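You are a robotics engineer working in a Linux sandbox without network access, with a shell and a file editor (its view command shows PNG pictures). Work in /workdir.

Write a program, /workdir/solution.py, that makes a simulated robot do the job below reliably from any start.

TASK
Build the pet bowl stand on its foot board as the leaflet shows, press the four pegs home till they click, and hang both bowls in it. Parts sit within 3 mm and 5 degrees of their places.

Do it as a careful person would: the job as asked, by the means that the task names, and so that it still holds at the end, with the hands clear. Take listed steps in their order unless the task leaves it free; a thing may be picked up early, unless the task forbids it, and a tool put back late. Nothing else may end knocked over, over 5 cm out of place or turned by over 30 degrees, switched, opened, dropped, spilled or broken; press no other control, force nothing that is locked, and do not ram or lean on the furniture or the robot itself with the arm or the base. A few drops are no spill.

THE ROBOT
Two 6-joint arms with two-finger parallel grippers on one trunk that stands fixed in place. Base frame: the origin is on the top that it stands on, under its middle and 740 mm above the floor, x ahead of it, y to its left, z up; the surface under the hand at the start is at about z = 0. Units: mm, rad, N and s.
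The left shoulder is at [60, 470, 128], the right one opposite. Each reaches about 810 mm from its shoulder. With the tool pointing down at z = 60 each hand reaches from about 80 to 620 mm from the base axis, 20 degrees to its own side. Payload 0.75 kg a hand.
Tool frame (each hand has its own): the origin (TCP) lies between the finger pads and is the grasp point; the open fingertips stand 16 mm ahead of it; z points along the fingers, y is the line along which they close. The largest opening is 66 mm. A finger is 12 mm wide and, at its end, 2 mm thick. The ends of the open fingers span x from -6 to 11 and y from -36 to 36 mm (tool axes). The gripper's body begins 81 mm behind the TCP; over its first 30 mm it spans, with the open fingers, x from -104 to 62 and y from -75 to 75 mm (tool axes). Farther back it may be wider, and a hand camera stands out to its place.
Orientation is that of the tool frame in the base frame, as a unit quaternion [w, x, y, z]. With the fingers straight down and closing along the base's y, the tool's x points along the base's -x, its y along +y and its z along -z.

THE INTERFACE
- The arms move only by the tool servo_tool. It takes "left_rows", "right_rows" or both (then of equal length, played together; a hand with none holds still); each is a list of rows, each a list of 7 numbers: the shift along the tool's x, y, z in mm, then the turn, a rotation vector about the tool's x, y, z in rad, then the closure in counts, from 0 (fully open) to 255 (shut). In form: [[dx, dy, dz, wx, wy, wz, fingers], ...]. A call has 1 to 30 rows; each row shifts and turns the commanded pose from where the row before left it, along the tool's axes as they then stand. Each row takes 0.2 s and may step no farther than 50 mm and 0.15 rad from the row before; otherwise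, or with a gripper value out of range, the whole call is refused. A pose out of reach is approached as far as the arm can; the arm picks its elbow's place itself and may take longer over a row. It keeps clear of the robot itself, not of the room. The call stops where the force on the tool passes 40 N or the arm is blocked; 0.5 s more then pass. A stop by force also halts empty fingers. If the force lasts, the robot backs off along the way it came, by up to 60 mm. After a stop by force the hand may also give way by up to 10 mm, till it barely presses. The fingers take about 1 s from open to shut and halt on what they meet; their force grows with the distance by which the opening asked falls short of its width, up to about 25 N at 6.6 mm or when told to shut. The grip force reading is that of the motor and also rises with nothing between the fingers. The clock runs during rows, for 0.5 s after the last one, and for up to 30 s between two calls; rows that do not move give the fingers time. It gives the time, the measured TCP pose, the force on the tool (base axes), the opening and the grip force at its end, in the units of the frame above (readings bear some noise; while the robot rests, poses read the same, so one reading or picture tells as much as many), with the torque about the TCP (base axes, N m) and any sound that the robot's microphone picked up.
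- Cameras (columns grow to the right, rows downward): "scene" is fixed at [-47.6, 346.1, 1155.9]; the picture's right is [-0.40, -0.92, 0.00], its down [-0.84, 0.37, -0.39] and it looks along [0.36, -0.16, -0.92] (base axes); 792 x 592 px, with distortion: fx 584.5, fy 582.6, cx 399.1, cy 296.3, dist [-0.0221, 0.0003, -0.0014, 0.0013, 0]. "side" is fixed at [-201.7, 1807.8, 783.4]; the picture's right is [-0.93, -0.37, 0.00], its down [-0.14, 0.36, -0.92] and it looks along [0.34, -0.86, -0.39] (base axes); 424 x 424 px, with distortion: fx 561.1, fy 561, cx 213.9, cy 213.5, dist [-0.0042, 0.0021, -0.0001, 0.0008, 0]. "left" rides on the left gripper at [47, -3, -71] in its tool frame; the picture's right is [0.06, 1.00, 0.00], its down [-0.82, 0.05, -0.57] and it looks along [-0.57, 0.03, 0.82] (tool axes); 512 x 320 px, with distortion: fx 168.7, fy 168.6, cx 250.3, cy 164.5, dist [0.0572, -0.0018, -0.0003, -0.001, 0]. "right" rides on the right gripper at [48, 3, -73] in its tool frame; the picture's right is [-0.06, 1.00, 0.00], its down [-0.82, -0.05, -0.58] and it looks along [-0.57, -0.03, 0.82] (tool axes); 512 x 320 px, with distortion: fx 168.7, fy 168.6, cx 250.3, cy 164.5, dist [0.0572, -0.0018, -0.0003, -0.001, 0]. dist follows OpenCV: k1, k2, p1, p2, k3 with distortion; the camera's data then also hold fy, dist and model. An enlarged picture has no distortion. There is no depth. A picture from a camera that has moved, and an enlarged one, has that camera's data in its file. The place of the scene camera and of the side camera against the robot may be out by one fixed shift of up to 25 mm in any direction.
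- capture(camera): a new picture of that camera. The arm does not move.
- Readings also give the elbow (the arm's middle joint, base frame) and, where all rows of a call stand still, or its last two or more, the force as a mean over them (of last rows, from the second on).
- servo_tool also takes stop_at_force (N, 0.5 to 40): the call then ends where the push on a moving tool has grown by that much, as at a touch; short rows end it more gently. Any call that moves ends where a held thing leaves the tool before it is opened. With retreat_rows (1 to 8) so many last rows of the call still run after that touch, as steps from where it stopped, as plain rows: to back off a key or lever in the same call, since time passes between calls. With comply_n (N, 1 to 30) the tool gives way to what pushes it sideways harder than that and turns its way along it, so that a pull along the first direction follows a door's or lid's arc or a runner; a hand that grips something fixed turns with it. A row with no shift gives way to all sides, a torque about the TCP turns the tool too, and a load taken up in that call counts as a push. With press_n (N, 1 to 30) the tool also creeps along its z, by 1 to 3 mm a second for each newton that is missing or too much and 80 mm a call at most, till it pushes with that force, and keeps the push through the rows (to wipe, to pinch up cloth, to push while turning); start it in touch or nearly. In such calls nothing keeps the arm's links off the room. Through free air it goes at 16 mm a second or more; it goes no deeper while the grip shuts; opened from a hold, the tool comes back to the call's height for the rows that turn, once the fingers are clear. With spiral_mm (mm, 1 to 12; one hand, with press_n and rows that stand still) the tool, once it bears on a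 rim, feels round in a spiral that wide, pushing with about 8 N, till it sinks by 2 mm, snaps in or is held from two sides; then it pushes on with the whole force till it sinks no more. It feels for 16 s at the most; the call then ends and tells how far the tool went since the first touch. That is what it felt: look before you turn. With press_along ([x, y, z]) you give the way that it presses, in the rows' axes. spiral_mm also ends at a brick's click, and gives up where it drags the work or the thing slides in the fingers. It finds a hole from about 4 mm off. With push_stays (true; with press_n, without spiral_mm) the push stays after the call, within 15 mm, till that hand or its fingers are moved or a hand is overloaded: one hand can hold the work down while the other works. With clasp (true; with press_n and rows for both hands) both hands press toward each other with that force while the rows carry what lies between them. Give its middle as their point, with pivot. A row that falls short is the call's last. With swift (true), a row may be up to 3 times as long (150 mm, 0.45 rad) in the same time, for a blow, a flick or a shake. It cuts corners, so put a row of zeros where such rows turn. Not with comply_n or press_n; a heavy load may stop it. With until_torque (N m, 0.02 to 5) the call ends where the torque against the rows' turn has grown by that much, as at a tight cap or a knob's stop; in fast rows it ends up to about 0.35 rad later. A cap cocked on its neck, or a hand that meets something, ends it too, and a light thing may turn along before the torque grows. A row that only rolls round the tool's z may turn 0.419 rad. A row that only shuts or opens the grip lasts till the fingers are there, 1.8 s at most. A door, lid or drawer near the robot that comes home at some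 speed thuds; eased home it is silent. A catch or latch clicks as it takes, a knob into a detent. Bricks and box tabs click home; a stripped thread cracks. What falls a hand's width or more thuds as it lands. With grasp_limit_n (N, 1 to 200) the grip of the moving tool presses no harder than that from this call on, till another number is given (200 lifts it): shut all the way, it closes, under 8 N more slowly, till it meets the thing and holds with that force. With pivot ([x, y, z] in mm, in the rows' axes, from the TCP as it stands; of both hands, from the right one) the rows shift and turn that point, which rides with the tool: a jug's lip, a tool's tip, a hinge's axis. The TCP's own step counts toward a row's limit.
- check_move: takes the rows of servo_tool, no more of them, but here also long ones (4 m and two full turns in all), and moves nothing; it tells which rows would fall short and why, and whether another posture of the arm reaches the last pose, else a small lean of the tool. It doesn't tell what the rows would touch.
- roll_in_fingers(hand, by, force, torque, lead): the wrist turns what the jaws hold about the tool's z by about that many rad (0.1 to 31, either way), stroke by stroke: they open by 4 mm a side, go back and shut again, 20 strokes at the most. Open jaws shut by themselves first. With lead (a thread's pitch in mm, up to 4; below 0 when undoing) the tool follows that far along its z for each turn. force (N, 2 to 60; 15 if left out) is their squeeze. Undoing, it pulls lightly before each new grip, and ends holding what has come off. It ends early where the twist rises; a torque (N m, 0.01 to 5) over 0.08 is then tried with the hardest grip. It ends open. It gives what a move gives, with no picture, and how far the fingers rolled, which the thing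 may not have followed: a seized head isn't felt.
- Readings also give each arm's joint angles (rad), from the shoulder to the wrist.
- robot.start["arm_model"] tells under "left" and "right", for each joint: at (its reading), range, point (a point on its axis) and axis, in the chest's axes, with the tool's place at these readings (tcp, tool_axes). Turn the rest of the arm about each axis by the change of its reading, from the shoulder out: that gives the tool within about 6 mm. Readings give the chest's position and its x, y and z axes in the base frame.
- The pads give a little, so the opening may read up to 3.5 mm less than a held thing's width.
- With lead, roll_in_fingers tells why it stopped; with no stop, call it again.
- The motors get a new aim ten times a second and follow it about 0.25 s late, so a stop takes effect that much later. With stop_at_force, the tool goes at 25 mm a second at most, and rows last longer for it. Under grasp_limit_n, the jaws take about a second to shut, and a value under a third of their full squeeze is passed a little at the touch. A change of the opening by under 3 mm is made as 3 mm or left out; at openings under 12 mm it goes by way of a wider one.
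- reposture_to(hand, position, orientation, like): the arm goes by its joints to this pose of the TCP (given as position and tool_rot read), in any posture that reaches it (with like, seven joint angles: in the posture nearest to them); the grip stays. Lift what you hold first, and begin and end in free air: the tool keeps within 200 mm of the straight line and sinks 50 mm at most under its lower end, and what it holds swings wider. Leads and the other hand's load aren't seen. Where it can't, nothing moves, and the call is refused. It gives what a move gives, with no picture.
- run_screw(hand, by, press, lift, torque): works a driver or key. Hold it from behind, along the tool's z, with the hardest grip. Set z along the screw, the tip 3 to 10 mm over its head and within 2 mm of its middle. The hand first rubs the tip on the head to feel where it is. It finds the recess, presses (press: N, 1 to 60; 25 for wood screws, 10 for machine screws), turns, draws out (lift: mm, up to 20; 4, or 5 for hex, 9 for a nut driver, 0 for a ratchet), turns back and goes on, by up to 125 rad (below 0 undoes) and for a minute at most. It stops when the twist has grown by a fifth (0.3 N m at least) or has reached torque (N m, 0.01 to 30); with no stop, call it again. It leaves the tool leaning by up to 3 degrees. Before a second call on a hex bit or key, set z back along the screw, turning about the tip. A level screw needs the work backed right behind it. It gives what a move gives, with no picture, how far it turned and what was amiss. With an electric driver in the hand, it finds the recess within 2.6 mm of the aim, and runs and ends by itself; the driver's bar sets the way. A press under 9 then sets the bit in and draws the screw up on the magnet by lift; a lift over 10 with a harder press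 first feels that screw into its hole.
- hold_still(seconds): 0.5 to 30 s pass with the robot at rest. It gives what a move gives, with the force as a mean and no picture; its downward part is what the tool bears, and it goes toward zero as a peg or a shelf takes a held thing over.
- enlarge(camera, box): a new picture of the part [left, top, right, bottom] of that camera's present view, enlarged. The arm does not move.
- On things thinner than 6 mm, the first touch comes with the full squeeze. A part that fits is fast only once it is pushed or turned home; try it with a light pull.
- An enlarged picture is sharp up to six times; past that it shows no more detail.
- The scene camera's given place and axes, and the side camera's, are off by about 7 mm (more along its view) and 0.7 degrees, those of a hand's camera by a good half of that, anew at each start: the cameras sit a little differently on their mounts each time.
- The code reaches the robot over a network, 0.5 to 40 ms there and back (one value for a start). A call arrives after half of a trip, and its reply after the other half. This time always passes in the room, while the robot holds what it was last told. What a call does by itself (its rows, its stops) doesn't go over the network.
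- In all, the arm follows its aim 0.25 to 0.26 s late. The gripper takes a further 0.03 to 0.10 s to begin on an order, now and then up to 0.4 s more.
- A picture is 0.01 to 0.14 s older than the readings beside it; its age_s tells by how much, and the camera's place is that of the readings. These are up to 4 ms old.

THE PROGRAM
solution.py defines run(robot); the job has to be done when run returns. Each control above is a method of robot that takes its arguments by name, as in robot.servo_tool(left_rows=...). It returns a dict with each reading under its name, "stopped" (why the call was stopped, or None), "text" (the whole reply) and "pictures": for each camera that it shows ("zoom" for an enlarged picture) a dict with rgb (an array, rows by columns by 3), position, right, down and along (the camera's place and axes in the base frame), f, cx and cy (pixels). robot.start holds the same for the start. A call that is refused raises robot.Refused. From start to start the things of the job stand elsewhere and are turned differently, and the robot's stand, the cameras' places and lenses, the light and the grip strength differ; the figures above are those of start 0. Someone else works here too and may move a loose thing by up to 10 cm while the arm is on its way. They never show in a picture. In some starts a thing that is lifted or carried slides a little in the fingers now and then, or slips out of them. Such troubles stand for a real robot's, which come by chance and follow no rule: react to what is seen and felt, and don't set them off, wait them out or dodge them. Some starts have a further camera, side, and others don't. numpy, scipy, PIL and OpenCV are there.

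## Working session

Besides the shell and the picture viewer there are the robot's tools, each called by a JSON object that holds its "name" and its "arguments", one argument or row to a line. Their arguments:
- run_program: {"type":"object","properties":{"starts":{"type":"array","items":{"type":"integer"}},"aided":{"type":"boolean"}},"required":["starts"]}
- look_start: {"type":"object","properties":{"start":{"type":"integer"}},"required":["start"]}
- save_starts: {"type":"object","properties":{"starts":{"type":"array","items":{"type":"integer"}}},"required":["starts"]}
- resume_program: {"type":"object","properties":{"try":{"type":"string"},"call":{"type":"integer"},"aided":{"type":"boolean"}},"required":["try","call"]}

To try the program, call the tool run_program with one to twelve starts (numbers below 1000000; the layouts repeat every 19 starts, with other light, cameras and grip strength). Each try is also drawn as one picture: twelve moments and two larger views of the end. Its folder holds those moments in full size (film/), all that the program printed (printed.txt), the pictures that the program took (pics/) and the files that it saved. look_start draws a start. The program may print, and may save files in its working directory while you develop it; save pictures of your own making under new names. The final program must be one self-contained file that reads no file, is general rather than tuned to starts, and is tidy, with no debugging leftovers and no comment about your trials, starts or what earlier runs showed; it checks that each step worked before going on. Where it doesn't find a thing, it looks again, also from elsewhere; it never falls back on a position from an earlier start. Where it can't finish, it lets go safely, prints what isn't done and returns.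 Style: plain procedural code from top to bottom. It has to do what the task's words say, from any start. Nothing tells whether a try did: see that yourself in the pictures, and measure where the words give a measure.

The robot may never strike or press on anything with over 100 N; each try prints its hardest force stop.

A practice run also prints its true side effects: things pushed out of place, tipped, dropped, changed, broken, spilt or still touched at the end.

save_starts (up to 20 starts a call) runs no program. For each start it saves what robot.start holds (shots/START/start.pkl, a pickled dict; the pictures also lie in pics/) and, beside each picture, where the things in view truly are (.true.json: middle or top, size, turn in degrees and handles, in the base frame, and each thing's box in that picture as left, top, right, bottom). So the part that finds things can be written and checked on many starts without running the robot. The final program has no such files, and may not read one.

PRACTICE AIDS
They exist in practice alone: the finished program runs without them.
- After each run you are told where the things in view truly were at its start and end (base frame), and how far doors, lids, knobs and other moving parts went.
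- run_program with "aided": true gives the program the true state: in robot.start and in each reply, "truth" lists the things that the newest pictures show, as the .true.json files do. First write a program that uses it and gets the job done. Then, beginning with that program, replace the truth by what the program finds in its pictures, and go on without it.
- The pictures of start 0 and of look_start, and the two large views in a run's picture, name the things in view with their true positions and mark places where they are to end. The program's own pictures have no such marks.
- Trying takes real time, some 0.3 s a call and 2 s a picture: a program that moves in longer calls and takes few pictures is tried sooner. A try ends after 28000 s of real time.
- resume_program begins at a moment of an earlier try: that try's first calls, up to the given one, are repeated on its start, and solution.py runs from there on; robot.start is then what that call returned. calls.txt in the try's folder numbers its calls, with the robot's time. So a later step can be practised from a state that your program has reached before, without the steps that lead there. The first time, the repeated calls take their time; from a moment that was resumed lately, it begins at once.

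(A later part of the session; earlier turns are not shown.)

```bash
cd /workdir; cat src/g_belief.py src/h_move.py
```

```text
# ---------------------------------------------------------------- where everything is: one Kalman filter over a tree of frames

state = {}
things = {}
arms = {}
WOBBLE, JITTER = doubt(0.7, 0.2), doubt(0.1, 0.03)


def hang(name, parent, T, cov, **more):
    """Enters a frame afresh, with its pose relative to its parent (None is the room)."""
    if name not in things:
        n = len(state['cov'])
        state['cov'] = np.pad(state['cov'], (0, 6))
        things[name] = dict(at=slice(n, n + 6), gain=np.eye(6))
    things[name].update(parent=parent, T=T, **more)
    at = things[name]['at']
    state['cov'][at], state['cov'][:, at] = 0, 0
    state['cov'][at, at] = cov


def loosen(name, cov):
    at = things[name]['at']
    state['cov'][at, at] += cov


def locate(name):
    return np.eye(4) if name is None else locate(things[name]['parent']) @ things[name]['T']


def sensitivity(name):
    """How the filter's errors move a frame, in its own axes."""
    if name is None:
        return np.zeros((6, len(state['cov'])))
    thing = things[name]
    J = adjoint(inv(thing['T'])) @ sensitivity(thing['parent'])
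    J[:, thing['at']] += thing['gain']
    return J


def relative(name, frame):
    """The pose of one frame in another, its sensitivity and its covariance."""
    T = inv(locate(frame)) @ locate(name)
    H = sensitivity(name) - adjoint(inv(T)) @ sensitivity(frame)
    return T, H, H @ state['cov'] @ H.T


def rehang(name, parent, cov):
    """Lets a frame ride with another parent from now on, keeping what is known of it."""
    T, H, _ = relative(name, parent)
    P, at = state['cov'], things[name]['at']
    P[at] = H @ P
    P[:, at] = P @ H.T
    things[name].update(parent=parent, T=T)
    loosen(name, cov)


def correct(H, info, pull):
    """The filter's update for a measurement given by its information matrix and vector."""
    P = state['cov']
    K = P @ H.T @ np.linalg.inv(np.eye(6) + info @ H @ P @ H.T)
    P = P - K @ info @ H @ P
    state['cov'], change = (P + P.T) / 2, K @ pull
    for thing in things.values():
        thing['T'] = thing['T'] @ twist(thing['gain'] @ change[thing['at']])
    for hand, arm in arms.items():
        arm['offsets'] = arm['offsets'] + change[things[hand + ' arm']['at']]


def expect(name, frame, T, cov):
    """Tells the filter about where a frame must be in another."""
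    now, H, _ = relative(name, frame)
    info = np.linalg.inv(cov)
    correct(H, info, info @ untwist(inv(now) @ T))


def note_joints(hand, q):
    """Takes in a joint reading. What the arm's model misses changes as the arm travels."""
    arm, node, tool = arms[hand], things[hand + ' arm'], things[hand]
    T = fk(hand, q + arm['offsets'])
    far, angle = gap(T, node['T'])
    keep = np.exp(-far / 400 - angle / 80)
    arm['q'], node['T'] = q, T
    node['gain'] = np.kron(np.eye(2), T[:3, :3].T) @ jacobian(hand, q + arm['offsets'])
    tool['T'] = twist(keep * untwist(tool['T']))
    state['cov'][tool['at']] *= keep
    state['cov'][:, tool['at']] *= keep
    loosen(hand, (1 - keep ** 2) * WOBBLE + min(1.0, far + 3 * angle) * JITTER)


def parts(*kinds):
    return [name for name, thing in things.items() if 'kind' in thing and (not kinds or thing['kind'] in kinds)]


def kind_of(name):
    return things[name]['kind']


def held(hand):
    return next((name for name in parts() if things[name]['parent'] == hand), None)


def joints(hand):
    return arms[hand]['q'] + arms[hand]['offsets']


def part_bodies(name, T=None):
    T = locate(name) if T is None else T
    return [(s, T @ U) for s, U in HULLS[kind_of(name)]]


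def arm_bodies(hand, q=None, width=None, load=None):
    """The solids of an arm and of its load, given as (part, pose in the tool's frame)."""
    base = things[hand + ' base']['T']
    upper, fore, _, tool = (base @ T for T in link_frames(hand, joints(hand) if q is None else q))
    tool = tool @ things[hand]['T']
    bodies = [(UPPER_ARM, upper), (FOREARM, fore)] + hand_bodies(tool, arms[hand]['width'] if width is None else width)
    return (part_bodies(load[0], tool @ load[1]) if load else []) + bodies


def room_bodies(skip=()):
    """Everything but the arms and the parts named."""
    fixed = [(s, things[hand + ' base']['T'] @ pose(SHOULDER[hand])) for hand in SIDE for s in PEDESTAL]
    loose = [body for name in parts() if name not in skip and not things[name]['lost'] for body in part_bodies(name)]
    return [(s, np.eye(4)) for s in (BENCH_TOP, POST, NEXT_BENCH)] + fixed + state['fixtures'] + loose


# ---------------------------------------------------------------- looking

def take_picture(camera, points=None, most=6.0):
    """A picture, enlarged so far that it just shows the points."""
    robot, lens, frame = state['robot'], state['lens'][camera], camera + ' camera'
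    size, zoom = np.array(lens['rgb'].shape[1::-1]), 1.0
    if points is not None:
        uv = project(dict(lens, T=locate(frame)), points).clip(0, size)
        zoom = min(most, (size / (np.ptp(uv, axis=0) + 6)).min())
    if zoom > 1.15:
        corner = ((uv.min(0) + uv.max(0) - size / zoom) / 2).clip(0, size - size / zoom)
        picture = robot.enlarge(camera=camera, box=[int(v) for v in np.r_[corner, corner + size / zoom]])['pictures']['zoom']
    else:
        picture = robot.capture(camera=camera)['pictures'][camera]
    return dict(as_view(picture), T=locate(frame), frame=frame, grey=lens['grey'])


def screens(view, name):
    """The walls that may stand between a picture's camera and a part."""
    walls = [walls_of(room_bodies([name])[1:], -0.3)]
    for hand in SIDE:
        own, bodies = view['frame'] == hand + ' camera', arm_bodies(hand)
        margin = 0.7 if own else 0.7 + 2 * np.sqrt(np.diag(relative(hand, view['frame'])[2])[:3].max())
        walls.append(walls_of(bodies[:-1] if own else bodies, min(margin, 6)))
    walls, reach = np.concatenate(walls), np.linalg.norm(SHAPES[kind_of(name)]['half']) + 25
    h = heights(walls, [view['T'][:3, 3], locate(name)[:3, 3]])
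    return walls[~((h[..., 0] > 0) & (h[..., 1] > reach)).any(1) & (h[..., 0].max(1) > 0)]


def observe(view, name, shape=None, least=0.6):
    """Matches a part's edges in a picture and corrects the filter: True or False, None if it hardly shows."""
    view['T'], T = locate(view['frame']), locate(name)
    shape, walls = (shape, None) if shape else (SHAPES[kind_of(name)], screens(view, name))
    alike = [other for other in parts() if other != name and not things[other]['lost'] and SHAPES[kind_of(other)]['material'] == shape['material']]
    view['backdrop'] = walls_of([body for other in alike for body in part_bodies(other)])
    P, N, outline, _, _, scale, _ = edges_in_view(view, shape, T, walls)
    if outline.sum() < 12 or scale[outline].sum() < 25:
        return None
    _, H, cov = relative(name, view['frame'])
    prior = 2 * cov + doubt(0.4, 0.2)
    across = np.c_[N, np.cross(P, N)]
    U, unsure = T, np.sqrt(((across @ prior) * across).sum(1).mean())
    if unsure > 1.6:
        U = search(view, shape, T, prior, walls, 900 if unsure > 6 else 300)[0]
    U, post, share = refine([view], shape, U, T, prior, walls, min(1.5, 1.2 * unsure))
    shift = untwist(inv(T) @ U)
    if share < least or shift @ np.linalg.solve(prior, shift) > 30:
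        return False
    info = np.linalg.inv(post) - np.linalg.inv(prior)
    extent = np.square(shape['half'])
    soften = np.linalg.inv(np.eye(6) + info @ doubt(0.15, np.degrees(0.3 / np.sqrt(extent.sum() - extent))))
    correct(H, soften @ info, soften @ np.linalg.solve(post, shift))
    return True


def look(camera, names, points=None, most=6.0):
    """Takes a picture and observes these parts in it, in their order."""
    view = take_picture(camera, points, most)
    return {name: observe(view, name) for name in names if not things[name]['lost']}


def nearby(camera, count=4):
    """The parts that look largest from a camera."""
    view = dict(state['lens'][camera], T=locate(camera + ' camera'))
    seen = {name: apply(inv(view['T']), locate(name)[:3, 3]) for name in parts() if not things[name]['lost']}
    size = {name: max(SHAPES[kind_of(name)]['half']) / np.linalg.norm(p) for name, p in seen.items()
            if p[2] > 30 and in_picture(view, pixels(view, p), -40)}
    return sorted(size, key=size.get, reverse=True)[:count]


def corners_of(name, grow=0.0):
    return apply(locate(name), (np.array(list(np.ndindex(2, 2, 2))) * 2 - 1) * np.add(SHAPES[kind_of(name)]['half'], grow))


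# ---------------------------------------------------------------- moving joints that stick

STIFFNESS = np.array([43., 265, 227, 10.4, 37, 10.4])
LAG_MEAN = np.array([[0, 0, 2.5, 0], [0, -20, 9, 6], [-2.5, 0, 7.5, 0], [0, 0, 2.5, 0], [0, 0, 3, 0], [0, 0, 2.5, 0]]) * 1e-3
LAG_SPREAD = np.array([[2, 0, 2, 0], [6, 6, 4, 4], [4, 3, 3, 2], [3, 0, 2, 0], [3, 0, 2, 0], [3, 0, 2, 0]]) * 1e-3
LAG_DRIFT = np.array([1, 3, 2.5, 2, 2.5, 1.5]) * 1e-3
RESTING = np.array([-0.5, -0.7, 2.05, 0, 1.6, 0])
PARKED = np.array([-1.75, 0.3, 0.78, 0, 1.7, 0])


def lag_terms(q, ways):
    """A joint trails its command by a sag and, the way it moves, by friction; both grow with the reach."""
    fore = FORE * np.sin(q[1] + q[2])
    reach = np.array([0, (UPPER * np.sin(q[1] + CRANK) + fore) / 400, fore / 300, 0, 0, 0])
    return np.column_stack([np.ones(6), reach, ways, ways * reach])


def lag(hand, q, ways):
    return (lag_terms(q, ways) * arms[hand]['lag']).sum(1)


def learn_lag(hand, aim, ways, travel):
    arm = arms[hand]
    terms, miss = lag_terms(arm['q'], ways), aim - arm['q'] - lag(hand, arm['q'], ways)
    for j, (h, P) in enumerate(zip(terms, arm['lag cov'])):
        P[0, 0] += LAG_DRIFT[j] ** 2 * min(1.0, 0.03 + travel / 150)
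        if ways[j]:
            gain = P @ h / (h @ P @ h + 2e-3 ** 2)
            arm['lag'][j] += gain * np.clip(miss[j], -0.012, 0.012)
            P -= np.outer(gain, h @ P)


def note_reply(reply):
    state['reply'] = reply
    for hand, arm in arms.items():
        note_joints(hand, read_joints(reply, hand))
        arm['width'] = reply[hand + '_gripper_width']


def play(aims, **options):
    """Commands each hand through its list of joint angles; tells why the call stopped, if it did."""
    poses = {hand: [arms[hand]['aim']] + [fk(hand, q) for q in qs] for hand, qs in aims.items()}
    rows = {hand: [] for hand in aims}
    for i in range(max(map(len, aims.values()))):
        ends = {hand: (P[min(i, len(P) - 1)], P[min(i + 1, len(P) - 1)]) for hand, P in poses.items()}
        n = 1 + int(max(np.max(np.divide(gap(A, B), (49, 8.4))) for A, B in ends.values()))
        for hand, (A, B) in ends.items():
            for k in range(n):
                step = untwist(inv(blend(A, B, k / n)) @ blend(A, B, (k + 1) / n))
                rows[hand].append([float(v) for v in step] + [arms[hand]['closure']])
    for first in range(0, max(map(len, rows.values())), 30):
        reply = state['robot'].servo_tool(**{hand + '_rows': r[first:first + 30] for hand, r in rows.items()}, **options)
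        note_reply(reply)
        if reply['stopped']:
            for hand in aims:
                arms[hand].update(aim=read_pose(reply, hand), adrift=True)
            return reply['stopped']
    for hand, P in poses.items():
        arms[hand]['aim'] = P[-1]
    return None


def reset_command(hand):
    """In free air, makes the arm's commanded pose known again."""
    arm = arms[hand]
    q = arm['q'] + lag(hand, arm['q'], np.zeros(6))
    T = fk(hand, q)
    x, y, z, w = Rotation.from_matrix(T[:3, :3]).as_quat()
    try:
        note_reply(state['robot'].reposture_to(hand=hand, position=T[:3, 3].tolist(), orientation=[float(v) for v in (w, x, y, z)],
                                               like=np.insert(q, 2, 0).tolist()))
        arm.update(aim=T, adrift=False)
    except state['robot'].Refused:
        arm['lag cov'][:, 0, 0] += 0.01 ** 2


def paced(hand, path, pace):
    """Commands for a path of true joint angles, eased in and out, and the way each joint ends up moving."""
    path = np.array([joints(hand)] + list(path)) - arms[hand]['offsets']
    poses = [fk(hand, q) for q in path]
    along = np.r_[0, np.cumsum([np.max(np.divide(gap(A, B), (46, 7.8))) + 1e-9 for A, B in zip(poses, poses[1:])])]
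    n = int(np.ceil(along[-1] / pace + 1.2))
    speed = np.minimum(1, np.minimum((np.arange(n) + 1) / 1.7, (n - np.arange(n)) / 2.7))
    qs = np.column_stack([np.interp(np.r_[0, np.cumsum(speed)] / speed.sum(), along / along[-1], column) for column in path.T])
    ways = np.sign(np.diff(qs, axis=0)) * (np.abs(np.diff(qs, axis=0)) > 3e-4)
    aims = [q + lag(hand, q, way) for q, way in zip(qs[1:], ways)]
    return aims + aims[-1:], ways[-1] * (np.abs(qs[-1] - qs[max(0, n - 3)]) > 0.008)


def follow(paths, pace=1.0, free=True, **options):
    """Moves each hand along its path; only in free air does this teach the lags."""
    plans = {hand: paced(hand, path, pace) for hand, path in paths.items()}
    before = {hand: locate(hand) for hand in paths}
    stopped = play({hand: aims for hand, (aims, _) in plans.items()}, **options)
    for hand, (aims, ways) in plans.items():
        if free and not stopped:
            learn_lag(hand, aims[-1], ways, gap(before[hand], locate(hand))[0])
    return stopped


def flange_goal(hand, T):
    return inv(things[hand + ' base']['T']) @ T @ inv(things[hand]['T'])


def solve(hand, T, near=None, margin=0.12):
    """True joint angles for a tool pose, well within the limits and away from the singular postures."""
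    q = ik(hand, flange_goal(hand, T), near)
    if q is None or (q < Q_MIN + margin).any() or (q > Q_MAX - margin).any() or q[2] < 0.3 + 1.5 * margin or q[4] < 2.5 * margin:
        return None
    return q


def straight(hand, q, A, B, margin=0.12):
    """The joint path that takes the tool in a line from A, where the arm is at q, to B."""
    path, n = [], 1 + int(np.max(np.divide(gap(A, B), (15, 5))))
    for i in range(n):
        last, q = q, solve(hand, blend(A, B, (i + 1) / n), q, margin)
        if q is None or np.abs(q - last).max() > 0.4:
            return None
        path.append(q)
    return path


def slide(hand, T, pace=0.5, **options):
    """Moves the tool in a line to T; tells what went wrong, if anything."""
    path = straight(hand, joints(hand), locate(hand), T, 0.03)
    return follow({hand: path}, pace, **options) if path else 'out of reach'


def shortfall(hand, T, point):
    now = locate(hand)
    return np.r_[apply(T, point) - apply(now, point), rotvec(T @ inv(now))]


def settle(hand, T, point, within, tries=5):
    """Nudges the joints till a point of the tool is where T puts it, to within (level mm, height mm, tilt and turn in degrees)."""
    arm, boost = arms[hand], np.zeros(6)
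    limit = np.r_[within[0], within[0], within[1], np.radians([within[2], within[2], within[3]])]
    for attempt in range(tries + 1):
        miss = shortfall(hand, T, point)
        good = np.abs(miss) < limit
        if good.all() or attempt == tries:
            return good.all()
        J, q = jacobian(hand, joints(hand), point), arm['q']
        step = np.zeros(6)
        if not good[3:].all():
            step = np.linalg.solve(J, miss)
            step[3:] *= np.abs(step[3:]) > 0.5 * limit[3:].min()
        if good[2]:
            miss[2] = 0
        step[:3] = np.linalg.solve(J[:3, :3], miss[:3] - J[:3, 3:] @ step[3:])
        step[:3] *= np.abs(step[:3]) * np.linalg.norm(J[:3, :3] / limit[:3, None], axis=0) > 0.4
        step *= min(1.0, 0.06 / np.abs(step).max(initial=1e-9))
        ways = np.sign(step)
        aim = q + step + lag(hand, q, ways) + ways * np.maximum(boost * ways, 0)
        if play({hand: [aim, aim]}):
            return False
        moved = (arm['q'] - q) * ways > 0.001
        boost = np.where(moved, 0, ways * (np.maximum(boost * ways, 0) + 0.0015))
        learn_lag(hand, aim, ways * moved, 0)


def set_fingers(hand, width):
    arms[hand]['closure'] = int(np.clip(round((66 - width) / 0.2588), 0, 255))


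def grip(hand, width):
    """Opens or shuts the fingers with the arm at rest, and tells the opening they come to."""
    set_fingers(hand, width)
    note_reply(state['robot'].servo_tool(**{hand + '_rows': [[0, 0, 0, 0, 0, 0, arms[hand]['closure']]]}))
    return arms[hand]['width']


# ---------------------------------------------------------------- finding a free way

def load_of(hand):
    return (held(hand), things[held(hand)]['T']) if held(hand) else None


def obstacles(hand, skip=()):
    return walls_of(room_bodies([held(hand), *skip]) + arm_bodies(OTHER[hand]))


def room_at(hand, q, walls, width=None, load=None, enough=40.0):
    """The clearance of an arm at q; its upper arm, which starts at its own pedestal, is left out."""
    return clearance([b for b in arm_bodies(hand, q, width, load) if b[0] is not UPPER_ARM], walls, enough)


def route(hand, goal, start=None, skip=()):
    """A joint path to the goal that keeps clear of everything: the direct one, or one arched over it."""
    start = joints(hand) if start is None else start
    walls, load = obstacles(hand, skip), load_of(hand)
    width = max(arms[hand]['width'], 0 if load else 66 - 0.2588 * arms[hand]['closure'])
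    ends = [room_at(hand, q, walls, width, load) for q in (start, goal)]
    tips = [fk(hand, q)[:3, 3] for q in (start, goal)]
    n = 8 + int(np.abs((goal - start) * [500, 500, 400, 200, 200, 120]).max() / 20)
    s, rng = np.linspace(0, 1, n + 1)[1:, None], np.random.default_rng(1)
    arch = np.minimum(1, np.minimum(s, 1 - s) / 0.3)
    arch = arch * (2 - arch)
    bulges = [np.array([0, -a, -b, 0, 0, 0]) for a, b in ((0, 0), (0.08, 0.05), (0.16, 0.1), (0.3, 0.1), (0.3, -0.15), (0.45, 0.2), (0.6, -0.1))]
    bulges += list(rng.normal([0, -0.35, 0, 0, 0, 0], [0.3, 0.25, 0.3, 0.3, 0.3, 0.3], (40, 6)))
    for wanted in (25, 12):
        for i, bulge in enumerate(bulges):
            share = s if i == 0 else s * s * (3 - 2 * s)
            path = start + share * (goal - start) + arch * bulge
            if (path < Q_MIN + 0.08).any() or (path > Q_MAX - 0.08).any() or path[:, 2].min() < 0.35 or path[:, 4].min() < min(0.25, start[4]):
                continue
            for q in path[rng.permutation(n)]:
                tip = fk(hand, q)[:3, 3]
                need = min([wanted] + [end - 2 + 0.15 * np.linalg.norm(tip - p) for end, p in zip(ends, tips)])
                if room_at(hand, q, walls, width, load, need + 1) < need:
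                    break
            else:
                return list(path)
    return None


def travel(hand, goal, skip=()):
    """Takes an arm through free air to true joint angles; tells what went wrong, if anything."""
    if arms[hand]['adrift'] and room_at(hand, joints(hand), obstacles(hand), None, load_of(hand)) > 15:
        reset_command(hand)
    if np.abs(goal - joints(hand)).max() < 0.02:
        return None
    path = route(hand, goal, skip=skip)
    return follow({hand: path}) if path else 'no free way'


def withdraw(posture, hands=tuple(SIDE)):
    """Takes the arms, together if that is safe, to a posture out of the way."""
    hands = [hand for hand in hands if np.abs(posture - joints(hand)).max() > 0.15]
    paths = {hand: route(hand, posture) for hand in hands if not arms[hand]['adrift']}
    if len(paths) == 2 and all(paths.values()) and all(min(SIDE[h] * -fk(h, q)[1, 3] for q in paths[h]) > 120 for h in SIDE):
        follow(paths)
    for hand in hands + hands[:1]:
        if np.abs(posture - joints(hand)).max() > 0.15:
            travel(hand, posture)
```

```bash
cd /workdir; cat src/i_map.py src/j_plan.py; cat tmp/m.py tmp/dev.py src/x_dev.py
```

```text
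# ---------------------------------------------------------------- the survey, and getting to know the arms

WOOD = ['top', 'leg', 'long rail', 'end rail', 'cross rail']
AT_REST = (1e3, 1e3, 0.15), (0.1, 0.1, 1e3)


def begin(robot):
    """Sets up the filter from the first readings."""
    for table in (state, things, arms):
        table.clear()
    lenses = {camera: as_view(robot.start['pictures'][camera]) for camera in ('scene', 'left', 'right')}
    state.update(robot=robot, reply=robot.start, cov=np.zeros((0, 0)), lens=lenses, fixtures=[], seated={0: 'board'}, mishaps={})
    for lens in lenses.values():
        lens['grey'] = bench_colour(lens)
    hang('scene camera', None, lenses['scene']['T'], doubt((14, 14, 18), 0.8))
    for hand in SIDE:
        q = read_joints(robot.start, hand)
        T, mount = fk(hand, q), inv(fk(hand, q)) @ lenses[hand]['T']
        arms[hand] = dict(q=q, offsets=np.zeros(6), mount=mount, width=robot.start[hand + '_gripper_width'], closure=0, aim=T, adrift=True,
                          lag=LAG_MEAN.copy(), **{'lag cov': np.array([np.diag(s ** 2) for s in LAG_SPREAD])})
        hang(hand + ' base', None, np.eye(4), spread(np.eye(4), (6, 6, 3), (0.15, 0.15, 0.4), pose(SHOULDER[hand])))
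        hang(hand + ' arm', hand + ' base', T, np.diag(np.radians([0.01, 0.4, 0.5, 2.2, 2.2, 2.2]) ** 2))
        hang(hand, hand + ' arm', np.eye(4), WOBBLE)
        hang(hand + ' camera', hand, mount, doubt((3.2, 3.2, 5.5), 0.5))
        hang(hand + ' fingers', hand, np.eye(4), doubt(0.01, 0.01))
    note_reply(robot.start)


def bench_picture():
    """The whole bench from the scene camera, put together from enlarged pictures."""
    lens = dict(state['lens']['scene'], T=locate('scene camera'))
    uv = project(lens, np.array(list(itertools.product(range(BENCH[0], BENCH[1], 20), range(BENCH[2], BENCH[3], 20), [0.0]))))
    uv, size = uv[in_picture(lens, uv)], np.array(lens['rgb'].shape[1::-1]) / 2.4
    lo, hi = uv.min(0), np.maximum(uv.max(0), uv.min(0) + size)
    starts = [np.linspace(a, b - s, int(np.ceil((b - a) / (s - 12)))) for a, b, s in zip(lo, hi, size)]
    boxes = [np.r_[c, c + size] for c in map(np.array, itertools.product(*starts)) if ((uv > c) & (uv < c + size)).all(1).any()]
    tiles = [as_view(state['robot'].enlarge(camera='scene', box=[int(v) for v in b])['pictures']['zoom']) for b in boxes]
    return dict(stitch(tiles), T=lens['T'], frame='scene camera', grey=lens['grey'])


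def unexplained(view, skip=()):
    """The pixels of the bench that no known part covers."""
    area = np.zeros(view['rgb'].shape[:2], np.uint8)
    cv2.fillConvexPoly(area, project(view, [(BENCH[i], BENCH[j], 0) for i, j in ((0, 2), (0, 3), (1, 3), (1, 2))]).astype(np.int32), 1)
    for name in parts():
        if not things[name]['lost'] and kind_of(name) not in skip:
            cv2.fillConvexPoly(area, hull_pixels(view, SHAPES[kind_of(name)], locate(name), 2), 0)
    for body, T in state['fixtures']:
        cv2.fillConvexPoly(area, cv2.convexHull(project(view, apply(T, body['skin'])).clip(-1e4, 1e4).astype(np.int32)), 0)
    return area


def missing(kind):
    """The names of a kind's parts whose place is not known."""
    names = [f'{kind} {i + 1}' if SHAPES[kind]['count'] > 1 else kind for i in range(SHAPES[kind]['count'])]
    return [name for name in names if name not in things or things[name]['lost']]


def enter(view, kind, T, rest):
    """Enters a part found at T, where it must lie as rest does but for a level shift and turn."""
    name, camera = missing(kind)[0], locate(view['frame'])
    cov = spread(T, (1, 1, 30), 1e-3, facing(T[:3, 3], T[:3, 3] - camera[:3, 3], EY)) + spread(T, 1e-3, (2, 2, 1))
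    hang(name, view['frame'], inv(camera) @ T, cov, kind=kind, lost=False, lead=0.0)
    rehang(name, None, 0)
    turn = (T @ inv(rest))[:3, :3]
    level = pose(T[:3, 3] * [1, 1, 0], rot(EZ * np.arctan2(turn[1, 0] - turn[0, 1], turn[0, 0] + turn[1, 1]))) @ rest
    expect(name, None, level, spread(level, *AT_REST) + (kind == 'peg') * doubt(0.3, 2))
    observe(view, name)
    return name


def settle_twin(view, name):
    """Turns a part's frame so that its slots or its notch agree with the pictures so far; tells if it had to."""
    view['T'], shape, walls = locate(view['frame']), SHAPES[kind_of(name)], screens(view, name)
    scores = np.array([edge_support(view, shape, locate(name) @ pose(R=R), walls) for R in shape['twins']])
    scores[0] += things[name]['lead']
    turn_frame(name, pose(R=shape['twins'][scores.argmax()]))
    things[name]['lead'] = np.diff(np.sort(scores))[-1]
    return scores.argmax() > 0


def turn_frame(name, turn):
    at, A = things[name]['at'], adjoint(inv(turn))
    things[name]['T'] = things[name]['T'] @ turn
    state['cov'][at] = A @ state['cov'][at]
    state['cov'][:, at] = state['cov'][:, at] @ A.T


def find_standing_pegs(view):
    """Pegs in their holder show as dark heads over its holes."""
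    view['T'] = locate(view['frame'])
    T, ring = locate('holder'), np.array(ring_points(EZ * 20, 6.5, 1, 1))[:, :3]
    bare = np.median(sample(view['rgb'], project(view, apply(T, [(x, 0, 10) for x in (-80, -44, 0, 44, 80)]))), 0)
    for x, y in HOLDER_HOLES:
        U = pose(apply(T, (x, y, 0)) * [1, 1, 0] + EZ * 25)
        head = np.median(sample(view['rgb'], project(view, apply(U, ring))), 0)
        known = any(gap(locate(name), U)[0] < 10 for name in parts('peg') if not things[name]['lost'])
        if head[1] < 0.65 * bare[1] and missing('peg') and not known:
            enter(view, 'peg', U, pose(EZ * 25))


def gather(view, kinds, level=0.0):
    """Enters the missing parts of these kinds that a picture from above shows lying at a level."""
    kinds = [kind for kind in kinds if missing(kind)]
    if kinds:
        view.update(T=locate(view['frame']), backdrop=None)
        loose = min(1.0, np.trace(relative(view['frame'], None)[2][3:5, 3:5]) / np.radians(1) ** 2)
        for hit in find_parts(view, kinds, unexplained(view, ['board', 'top'] if level else []), level, loose):
            if missing(hit['kind']):
                name = enter(view, hit['kind'], locate(view['frame']) @ hit['seen'], hit['rest'])
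                if 'twins' in SHAPES[hit['kind']]:
                    close = take_picture('scene', corners_of(name, 5))
                    observe(close, name)
                    settle_twin(close, name)


def survey():
    """With the arms out of the way, checks the loose parts and looks for those that are missing."""
    withdraw(PARKED)
    view = bench_picture()
    for name in parts():
        if not things[name]['lost'] and things[name]['parent'] is None and observe(view, name) is False:
            things[name]['lost'] = True
    for kinds in (['board'], ['holder'], WOOD, ['bowl']):
        gather(view, kinds)
    if not missing('holder'):
        find_standing_pegs(view)
    gather(view, ['peg'])
    state['fixtures'] = state['fixtures'] or find_leaflet(view, unexplained(view))


def viewpoint(hand, target, distance, avoid=()):
    """A posture from which a hand's camera sees a point clear of the fingers, unlike the postures to avoid."""
    rng, walls, best = np.random.default_rng(len(avoid)), obstacles(hand), None
    mount = things[hand + ' camera']['T'][:3, 3]
    for _ in range(300):
        toward = unit(target - SHOULDER[hand])
        T = facing((0, 0, 0), toward * rng.uniform(0, 1.2) - EZ + rng.normal(0, 0.45, 3), rng.normal(size=3))
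        T[:3, 3] = target - T[:3, :3] @ (mount + unit([-0.15, 0, 1]) * distance * rng.uniform(0.9, 1.4))
        q = solve(hand, T, margin=0.2)
        if q is None or abs(q[3]) > 1.6 or T[2, 3] < 130 or T[2, 2] > -0.5:
            continue
        unlike = min([np.linalg.norm((q - other)[3:]) for other in avoid], default=0)
        cost = np.abs(q - joints(hand)).max() + np.linalg.norm(T[:3, 3] - target) / 200 - 2 * min(unlike, 1.3)
        if (best is None or cost < best[0]) and room_at(hand, q, walls, 66, load_of(hand)) > 30:
            best = cost, q
    return None if best is None else best[1]


def calibrate(hand):
    """Learns how a hand's camera sits, from its fingers, and how the arm misreads, from known parts; tells if that worked."""
    postures, good = [], 0
    own = sorted(parts(*WOOD), key=lambda name: np.linalg.norm(locate(name)[:3, 3] - SHOULDER[hand] - [250, 150 * SIDE[hand], 0]))
    for name in ['board', 'board'] + own[:1] + ['board'] * 3:
        q = viewpoint(hand, locate(name)[:3, 3], 260, postures)
        if q is None or travel(hand, q):
            continue
        postures.append(q)
        view = take_picture(hand)
        if np.trace(relative(hand + ' camera', hand)[2][:3, :3]) > 0.5:
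            for width in (14, 34):
                shape = finger_shape(grip(hand, width))
                observe(dict(take_picture(hand), open=view['rgb']), hand + ' fingers', shape, 0.75)
            grip(hand, 66)
        if observe(view, name, least=0.7):
            good += 1
            for other in nearby(hand, 5):
                if other != name:
                    observe(view, other, least=0.7)
        if good == 3:
            break
    withdraw(RESTING, [hand])
    return good >= 2


# ---------------------------------------------------------------- where the parts belong, and how they can be held

def seat_table():
    """The seats in the leaflet's order: pose on the board, depth of the fit, and the points of earlier seats that take the part."""
    seats = []

    def add(kind, x, y, z, yaw, depth, mates):
        seats.append(dict(kind=kind, T=pose((x, y, z)) @ turned(EZ, yaw), depth=depth, mates=[(m, np.r_[p, z]) for m, p in mates]))

    add('board', 0, 0, 0, 0, 0, [])
    for (x, y), yaw in zip(CORNERS, (0, 270, 90, 180)):
        add('leg', x, y, 48.7, yaw, 16.8, [(0, (x - 20, y)), (0, (x + 20, y))])
    for y, yaw, legs in ((-66, 0, (1, 3)), (66, 180, (2, 4))):
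        add('long rail', 0, y, 88.2, yaw, 28, zip(legs, [(-134, y), (134, y)]))
    for x, legs in ((-145, (1, 2)), (145, (3, 4))):
        add('end rail', x, 0, 88.2, 90, 28, zip(legs, [(x, -55), (x, 55)]))
    add('cross rail', 0, 0, 92.2, 90, 20, [(5, (0, -61)), (6, (0, 61))])
    add('top', 0, 0, 109.2, 0, 0, enumerate(CORNERS, 1))
    for x, y in CORNERS:
        add('peg', x, y, 109.2, 0, 28, [(10, (x - 20, y)), (10, (x + 20, y))])
    for x, y in BOWL_HOLES:
        add('bowl', x, y, 97.5, 0, 39, [(10, (x - 20, y)), (10, (x + 20, y))])
    return seats


SEATS = seat_table()
PINCH, FINGERTIP = np.array([4.3, 0, 10]), np.array([4.3, 0, 16.3])
SPINS = [rot(EZ * k * np.pi / 12) for k in range(24)]
ALIKE = {'end rail': HALF_TURNS, 'cross rail': HALF_TURNS, 'top': HALF_TURNS, 'peg': SPINS, 'bowl': SPINS}
LET_GO_ABOVE = {'peg': 6, 'bowl': 13}
LEEWAY = {'leg': 2.5, 'long rail': 4, 'end rail': 4, 'cross rail': 4, 'top': 1.8, 'peg': 3, 'bowl': 4}
PUSHES = {'leg': (8, 16), 'long rail': (5, 10), 'end rail': (5, 10), 'cross rail': (5, 10), 'peg': (10, 17, 24, 31)}


def seat_pose(index, foot=None):
    """Where a part has to go, given where the parts that take it (or just the one under a foot) really are."""
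    seat, board = SEATS[index], locate('board')
    meant = np.array([p for _, p in seat['mates']])
    found = np.array([apply(inv(board) @ locate(state['seated'][m]) @ inv(SEATS[m]['T']), p) for m, p in seat['mates']])
    a, b = meant - meant.mean(0), found - found.mean(0)
    yaw = np.arctan2(np.cross(a, b)[:, 2].sum(), (a * b).sum())
    used = slice(None) if foot is None else [np.linalg.norm(meant - apply(seat['T'], foot), axis=1).argmin()]
    return board @ pose(found[used].mean(0), rot(EZ * yaw)) @ pose(-meant[used].mean(0)) @ seat['T']


def pinches(point, inward, across, width, pitches, cost=0.0):
    """Tool poses in a part's frame that pinch a point from one side, at some pitches and either way round."""
    return [dict(T=facing(point, inward, way * across) @ turned(EY, pitch) @ pose(-PINCH), width=width, cost=cost)
            for way in (1, -1) for pitch in pitches]


def grasp_list(kind):
    fan, grasps = (0, -20, 20, -35, 35), []
    if kind == 'leg':
        for across in (EX, EY):
            grasps += pinches((0, 0, 20), -EZ, across, 30, (0, -20, 20, -35, 35, -50, 50))
            for way in (1, -1):
                grasps += pinches((0, 0, -17), way * np.cross(across, EZ), across, 30, fan)
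    elif 'rail' in kind:
        height = SHAPES[kind]['half'][2]
        for x, cost in ((-18, 0), (18, 0), (-60, 0.5), (60, 0.5)) if kind == 'long rail' else ((0, 0), (-28, 0.4), (28, 0.4)):
            for way in (1, -1) if kind == 'long rail' else (1,):
                grasps += pinches((x, 0, way * (14 - height) / 2), -way * EZ, EY, 14, fan, cost)
                grasps += pinches((x, way * 3, 0), -way * EY, EZ, 2 * height, fan, cost)
    elif kind == 'top':
        grasps = pinches((0, 0, 2.5), -EZ, EX, 27.5, (0, -12, 12, -24, 24, -34, 34))
    elif kind == 'peg':
        for pitch in (0, 20, 42, 60, 80, 100, 120):
            grasps += [dict(g, T=g['T'] @ pose(-1.5 * EZ)) for g in pinches((0, 0, 14), -EZ, EY, 18, (pitch, -pitch) if pitch else (0,))
                       if g['T'][1, 1] > 0]
    elif kind == 'bowl':
        grasps = pinches((58, 0, 15), -EZ, EX, 10, (0, -15, 15, -28, 28))
    hull = walls_of(HULLS[kind])
    return [g for g in grasps if clearance(hand_bodies(g['T'], 66)[8:], hull) > 6]


GRASPS = {kind: grasp_list(kind) for kind in SHAPES}


# ---------------------------------------------------------------- planning a part's way into its seat

STANDOFF = 65


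def backed(T, distance):
    return T @ pose(-EZ * distance)


def raised(T, height):
    return pose(EZ * height) @ T


def tilt_of(T):
    return np.degrees(np.arccos(np.clip(-T[2, 2], -1, 1)))


def strain(q):
    """How awkward a posture is: stretched out, or with the wrist straight, folded or wrung."""
    return (3 * max(0, 0.95 - q[2]) + 2 * max(0, 0.7 - q[4]) + 3 * max(0, q[4] - 1.85)
            + 0.5 * max(0, abs(q[3]) - 0.8) + 0.2 * max(0, abs(q[5]) - 2))


def stances(hand, grasp, poses, lift, fuss):
    """The ways a hand can reach a part at one of these poses, back off and lift it, as (cost, pose's number, postures), best first."""
    found = []
    for i, P in enumerate(poses):
        T = P @ grasp['T']
        q = solve(hand, T) if tilt_of(T) < 53 and abs(T[2, 1]) < 0.45 else None
        others = [] if q is None else [solve(hand, U, q, 0.07) for U in (backed(T, STANDOFF), raised(T, lift))]
        if others and all(o is not None and np.abs(o - q).max() < 0.8 for o in others):
            cost = grasp['cost'] + fuss * (tilt_of(T) / 45) ** 2 + 2 * T[2, 1] ** 2 + max(map(strain, [q] + others))
            found.append((cost, i, [q] + others))
    return sorted(found, key=lambda f: f[0])


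def crowding(hand, grasp, postures, walls):
    """The widest opening for which there is room at the postures, and what the lack of room costs."""
    bodies = [arm_bodies(hand, q, 66) for q in postures]
    body = min(clearance(b[1:2] + b[10:], walls, 22) for b in bodies)
< truncated 48 characters >):
        opening = min(66, grasp['width'] + extra)
        fingers = arm_bodies(hand, postures[0], opening)[2:10]
        tips, sides = clearance(fingers, walls, 8), clearance([(s, raised(T, 5)) for s, T in fingers], walls, 8)
        if tips > 0.3 and sides > min(4, extra / 5):
            return opening, (22 - body) / 20 + (28 - extra) / 30
    return None, np.inf


def best_stance(hand, grasp, poses, lift, fuss, walls):
    """The least costly stance for which there is room: (cost, pose's number, opening), or None."""
    best = None
    for cost, i, postures in stances(hand, grasp, poses, lift, fuss)[:12]:
        if best is None or cost < best[0]:
            opening, more = crowding(hand, grasp, postures, walls(i))
            if opening and (best is None or cost + more < best[0]):
                best = cost + more, i, opening
    return best


def meeting(name, giver, held_by, taken_by, walls):
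    """The cost of passing a part from one hand to the other, and its pose for that."""
    G = {giver: held_by['T'], OTHER[giver]: taken_by['T']}
    wide = [min(66, g['width'] + 24) for g in (held_by, taken_by)]
    room = min(clearance(hand_bodies(backed(held_by['T'], a), wide[0] if a else held_by['width']),
                         walls_of(hand_bodies(backed(taken_by['T'], b), wide[1])), 18) for a, b in ((0, 0), (0, 30), (5, 0), (30, 0)))
    across, down = G['right'][:3, 2] - G['left'][:3, 2], G['right'][:3, 2] + G['left'][:3, 2]
    if room < 8 or np.linalg.norm(across) < 0.5:
        return np.inf, None
    middle = (G['left'][:3, 3] + G['right'][:3, 3]) / 2
    centred, found = inv(facing(middle, -down + 1e-3 * G['left'][:3, 0], across)), []
    for x, y, z, pitch, roll in itertools.product((270, 350), (0, -70, 70), (220, 290), (0, -30, 25), (0, -20, 20)):
        M = pose((x, y, z)) @ turned(EY, pitch) @ turned(EX, roll) @ centred
        qs = [(hand, solve(hand, backed(M @ G[hand], d), None, 0.15)) for hand in SIDE for d in (0, STANDOFF)]
        if all(q is not None for _, q in qs) and all(np.abs(qs[k][1] - qs[k + 1][1]).max() < 0.8 for k in (0, 2)):
            found.append((sum(strain(q) for _, q in qs) / 2 + z / 1000 + abs(pitch) / 300 + abs(roll) / 200, M, qs))
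    for cost, M, qs in sorted(found, key=lambda f: f[0])[:25]:
        apart = clearance(arm_bodies(*qs[0], 66)[:2], walls_of(arm_bodies(*qs[2], 66)))
        if apart > 30 and clearance(part_bodies(name, M), walls) > 30 and all(room_at(hand, q, walls, 66) > 30 for hand, q in qs):
            return 0.8 + cost + (18 - room) / 15, M
    return np.inf, None


def free_spots(name, walls):
    """Poses in which a part could be put down on the bench, well clear of the rest."""
    rng, rest, spots = np.random.default_rng(0), SHAPES[kind_of(name)]['rests'][0], []
    for x, y, yaw in rng.uniform((130, -330, 0), (520, 330, 360), (1500, 3)):
        M = pose((x, y, 0)) @ turned(EZ, yaw) @ rest
        if len(spots) < 160 and clearance(part_bodies(name, M), walls[1:], 30) >= 30:
            spots.append(M)
    return spots


def plan(kind, seats):
    """The first step of the best way to bring some part of a kind into one of these seats, or None if there is no way."""
    grasps, alike = list(GRASPS[kind]), [pose(R=R) for R in ALIKE.get(kind, [np.eye(3)])]
    holder = next((hand for hand in SIDE if held(hand)), None)
    names = [held(holder)] if holder else [n for n in parts(kind) if not things[n]['lost'] and n not in state['seated'].values()]
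    if not names:
        return None
    around = functools.cache(lambda name: walls_of(room_bodies([name])))
    room = around(names[0] if holder else None)
    nodes = list(itertools.product(SIDE, range(len(grasps))))
    shunned = lambda *key: state['mishaps'].get(key, 0)

    if holder:
        grasps.append(dict(T=inv(things[names[0]]['T']), width=arms[holder]['width'], cost=0))
        starts = {(holder, len(grasps) - 1): (0, None)}
    else:
        starts, lying_at = {}, [(name, S) for name in names for S in alike]
        poses = [locate(name) @ S for name, S in lying_at]
        for hand, g in nodes:
            best = best_stance(hand, grasps[g], poses, 50, 0.4, lambda i: around(lying_at[i][0]))
            if best:
                name, S = lying_at[best[1]]
                starts[hand, g] = best[0] + shunned(name, hand, g), dict(do='pick', hand=hand, name=name, grasp=dict(grasps[g], T=S @ grasps[g]['T']),
                                                                         opening=best[2], blame=(name, hand, g))

    goals = [(index, S) for index in seats for S in alike]
    goal_poses = [raised(P, LET_GO_ABOVE.get(kind, 0)) @ S for P in map(seat_pose, seats) for S in alike]
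    ends = {}
    for hand, g in nodes + list(starts) * bool(holder):
        best = best_stance(hand, grasps[g], goal_poses, SEATS[seats[0]]['depth'] + 30, 1.5, lambda i: room)
        if best:
            index, S = goals[best[1]]
            ends[hand, g] = best[0] + shunned(index, hand), dict(do='place', hand=hand, seat=index, turn=inv(S), opening=best[2], blame=(index, hand))

    spots = functools.cache(lambda: free_spots(names[0], room))

    @functools.cache
    def on_bench(node):
        found = {}
        for cost, i, postures in stances(node[0], grasps[node[1]], [M @ S for M in spots() for S in alike], 50, 0.4):
            found.setdefault(i // len(alike), (cost, i % len(alike), postures))
        return found

    @functools.cache
    def link(a, b):
        options = [(np.inf, None)]
        if a[0] != b[0] and kind in ('leg', 'long rail', 'end rail', 'cross rail'):
            for S in alike:
                taken_by = dict(grasps[b[1]], T=S @ grasps[b[1]]['T'])
                cost, M = meeting(names[0], a[0], grasps[a[1]], taken_by, room)
                options.append((cost, dict(do='pass', hand=a[0], at=M, grasp=taken_by, blame=(kind, b))))
        shared = sorted(on_bench(a).keys() & on_bench(b).keys(), key=lambda i: on_bench(a)[i][0] + on_bench(b)[i][0])
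        for i in shared[:8]:
            fits = [crowding(n[0], grasps[n[1]], on_bench(n)[i][2], room) for n in (a, b)]
            if fits[0][0] and fits[1][0]:
                cost = 0.8 + sum(fit[1] + on_bench(n)[i][0] for fit, n in zip(fits, (a, b)))
                options.append((cost, dict(do='put down', hand=a[0], at=spots()[i] @ alike[on_bench(a)[i][1]], opening=fits[0][0], blame=(kind, b))))
                break
        cost, step = min(options, key=lambda option: option[0])
        return cost + shunned(kind, b), step

    chains = [(starts[a][0] + ends[a][0], [a]) for a in starts if a in ends]
    chains += [(starts[a][0] + ends[b][0] + 1.0, [a, b]) for a in starts for b in ends if a != b]
    best, tried = (np.inf, None), 0
    for relay in (False, True):
        if relay:
            tried = 0
            chains = [(starts[a][0] + ends[b][0] + grasps[m[1]]['cost'] + 2.0, [a, m, b]) for a in starts for b in ends for m in nodes]
        for bound, chain in sorted(chains, key=lambda c: c[0]):
            if bound >= best[0] or (best[1] and tried > 25):
                break
            tried += 1
            cost = starts[chain[0]][0] + ends[chain[-1]][0]
            for a, b in zip(chain, chain[1:]):
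                cost += link(a, b)[0] if cost < best[0] else 0
            if cost < best[0]:
                best = cost, chain
    if best[1] is None:
        return None
    chain = best[1]
    return dict(starts[chain[0]][1] or (link(*chain[:2]) if len(chain) > 1 else ends[chain[0]])[1], cost=best[0], chain=chain)
def main(robot):
    begin(robot); survey(); calibrate('left'); calibrate('right'); checkpoint('cal')
    do('leg',16) and do('long rail',8) and do('end rail',9) and do('cross rail',6) and do('top',6) and do('peg',14) and do('bowl',8)
for n in ('survey','calibrate','travel','settle_twin','close_in','take','slide','watch','insert','insert_rail','lay_on','pick','pass_on','put_down','place','grip','make_sure'): traced(n)
def where(hand=None):
    n=DEV.get('name'); i=DEV.get('seat')
    return '' if n is None or i is None else (tw(inv(seat_pose(i))@locate(n)),proud(n,i))+(('F',state['reply'][hand+'_contact_force']) if hand else ())
_settle,_dip,_bear,_feel,_slide,_lu,_lg,_fo,_ins,_press=settle,dip,bear_down,feel_in,slide,line_up,let_go,feet_out,inspect,press
def settle(hand,T,point,within,*a):
    n=DEV['n']; m0=shortfall(hand,T,point); r=_settle(hand,T,point,within,*a); m=shortfall(hand,T,point)
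    log('  settle',r,DEV['n']-n,np.r_[m0[:3],np.degrees(m0[3:])],'->',np.r_[m[:3],np.degrees(m[3:])]); return r
def dip(hand,point,d):
    r=_dip(hand,point,d); log('  dip %.1f'%d,r,*where(hand)); return r
def bear_down(hand,T,point,f,*a):
    r=_bear(hand,T,point,f,*a); log('  bear',f,r,'short',shortfall(hand,T,point)[:3],'tilt %.0f'%tilt_of(T),'F',state['reply'][hand+'_contact_force']); return r
def feel_in(hand,*a):
    t=state['reply']['t']; r=_feel(hand,*a); log('  feel',*a,r,'%.1f s'%(state['reply']['t']-t),*where(hand)); return r
def slide(hand,*a,**k):
    r=_slide(hand,*a,**k)
    if k.get('free') is False and held(hand): log('  lower',r,*where(hand))
    return r
def line_up(hand,*a):
    r=_lu(hand,*a); log('  lined',a[-1][0].round(),'tilt %.0f'%tilt_of(locate(hand)),*where(hand)); return r
def let_go(hand,*a):
    log('  letgo',*where(hand)); return _lg(hand,*a)
def feet_out(hand,*a):
    r=_fo(hand,*a); log('  lower out',r[0].astype(int),int(r[1]),*where()); return r
def inspect(hand,name,index):
    r=_ins(hand,name,index); log('  inspect',r,*where(),'sd',sd(relative(name,'board')[2])); return r
def press(hand,name,index):
    r=_press(hand,name,index); log('  pressed',r); return r
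def do(kind,count=9):
    for _ in range(count):
        seats=[i for i,s in enumerate(SEATS) if s['kind']==kind and i not in state['seated']]
        if not seats: return True
        step=plan(kind,seats)
        if step is None: log('NO PLAN'); print('no plan',kind); return
        log('STEP',{k:v for k,v in step.items() if k in ('do','hand','name','seat','chain','opening')},'%.1f'%step['cost']); DEV['seat']=step.get('seat'); DEV['name']=held(step['hand'])
        r={'pick':pick,'pass':pass_on,'put down':put_down,'place':place}[step['do']](step)
        if step['do']=='place' and not r: log('SEATED')
        if r: print(kind,step['do'],r); state['mishaps'][step['blame']]=state['mishaps'].get(step['blame'],0)+.5
        if any(things[n]['lost'] for n in parts()): survey()
        checkpoint(step['do'])
        if sum(state['mishaps'].values())>2: return
    return all(i in state['seated'] for i,s in enumerate(SEATS) if s['kind']==kind)


# ================================================================ DEV ONLY
import pickle, time, os, sys, traceback, copy
np.set_printoptions(suppress=True, linewidth=200, precision=1)
DEV = dict(calls=[], n=0, out=None, t0=time.process_time(), w0=time.time())
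def log(*a):
    if DEV['out'] is None: DEV['out'] = open('dbg.txt', 'w')
    print('%3d %5.0f' % (DEV['n'], state['reply']['t'] if state else 0), *a, file=DEV['out'], flush=True)
def tw(T):
    x = untwist(T); return np.r_[x[:3], np.degrees(x[3:])]
def sd(C):
    x = np.sqrt(np.abs(np.diag(C))); return np.r_[x[:3], np.degrees(x[3:])]
class Rec:
    def __init__(s, robot): s.r = robot; s.start = robot.start; s.Refused = robot.Refused
    def __getattr__(s, k):
        def f(**kw):
            r = getattr(s.r, k)(**kw); DEV['n'] += 1
            DEV['calls'].append((k, kw, {a: b if a != 'pictures' else {c: {x: y for x, y in p.items() if x != 'rgb'} for c, p in b.items()} for a, b in r.items()}))
            if 'text' in r and not r.get('pictures'):
                head = [l for l in r['text'].split('\n') if not l.startswith(('t:', 'left', 'right', 'chest', 'stops so', 'truth'))]
                if head: log('REPLY', k, head)
            if r.get('truth'): DEV['truth'] = r['truth']
            return r
        return f
def overlay(view, shape, T, colour, walls=None):
    k = 2 if view['rgb'].shape[1] <= 512 else 1
    if 'dbg' not in view:
        view['dbg'] = cv2.resize(view['rgb'].clip(0, 255).astype(np.uint8), None, fx=k, fy=k); view['n'] = DEV['n']
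    for u in edges_in_view(view, shape, T, walls)[3]:
        x, y = np.round((u + .5) * k - .5).astype(int); view["dbg"][y:y + 2, x:x + 2] = colour
    os.makedirs('dbg', exist_ok=True); cv2.imwrite('dbg/%03d.jpg' % view['n'], view['dbg'][..., ::-1], [cv2.IMWRITE_JPEG_QUALITY, 92, cv2.IMWRITE_JPEG_SAMPLING_FACTOR, cv2.IMWRITE_JPEG_SAMPLING_FACTOR_444])
_observe, _refine = observe, refine
def refine(views, shape, T, prior, cov, walls=None, *a):
    r = _refine(views, shape, T, prior, cov, walls, *a); DEV['fit'] = (r, walls, shape); return r
def observe(view, name, *a, **k):
    DEV['fit'] = None; X, _, C = relative(name, view['frame']); T = locate(name); V = locate(view['frame'])
    ok = _observe(view, name, *a, **k)
    if DEV['fit']:
        (U, post, share), walls, shape = DEV['fit']; v = dict(view, T=V)
        if not ok: overlay(v, shape, T, (255, 0, 255), walls)
        overlay(v, shape, U, (0, 0, 255) if ok else (255, 0, 0), walls); view['dbg'], view['n'] = v['dbg'], v['n']
        log('   obs', view['frame'][:5], name, ok, '%.2f' % share, tw(inv(T) @ U), 'prior', sd(C))
    return ok
def checkpoint(tag):
    pickle.dump(({k: v for k, v in state.items() if k != 'robot'}, things, arms, DEV['n']), open('ck_%d.pkl' % DEV['n'], 'wb')); log('CHECKPOINT', tag)
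def restore(robot, path):
    s, t, a, DEV['n'] = pickle.load(open(path, 'rb'))
    for d, e in ((state, s), (things, t), (arms, a)): d.clear(); d.update(e)
    state['robot'] = robot
    if 'left_position' in robot.start: note_reply(robot.start)
def report():
    for n in parts(): log('  part', n, locate(n)[:3, 3], locate(n)[2, :3], things[n]['parent'], 'LOST' if things[n]['lost'] else '')
    for h in SIDE: log('  arm', h, np.degrees(arms[h]['offsets']), 'base', tw(inv(pose(SHOULDER[h])) @ things[h + ' base']['T'] @ pose(SHOULDER[h])), 'mount', tw(inv(arms[h]['mount']) @ things[h + ' camera']['T']), 'lag', (arms[h]['lag'] * 1e3).round().astype(int).tolist())
def traced(name):
    f = globals()[name]
    def g(*a, **k):
        t = time.process_time(); r = f(*a, **k)
        short = lambda x: x if isinstance(x, (str, bool, int, type(None))) else round(float(x), 1) if isinstance(x, (float, np.floating)) else bool(x) if isinstance(x, np.bool_) else '.'
        log(name, *[short(x) for x in a], '->', short(r), 'cpu %.1f' % (time.process_time() - t) if time.process_time() - t > .5 else ''); return r
    globals()[name] = g
def run(robot):
    robot = Rec(robot)
    try:
        main(robot)
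    except Exception:
        log(traceback.format_exc()); print(traceback.format_exc()[-600:])
    finally:
        pickle.dump(DEV['calls'], open('calls.pkl', 'wb'))
        if state: report(); checkpoint('end')
        print('cpu %.0f wall %.0f' % (time.process_time() - DEV['t0'], time.time() - DEV['w0']))
```

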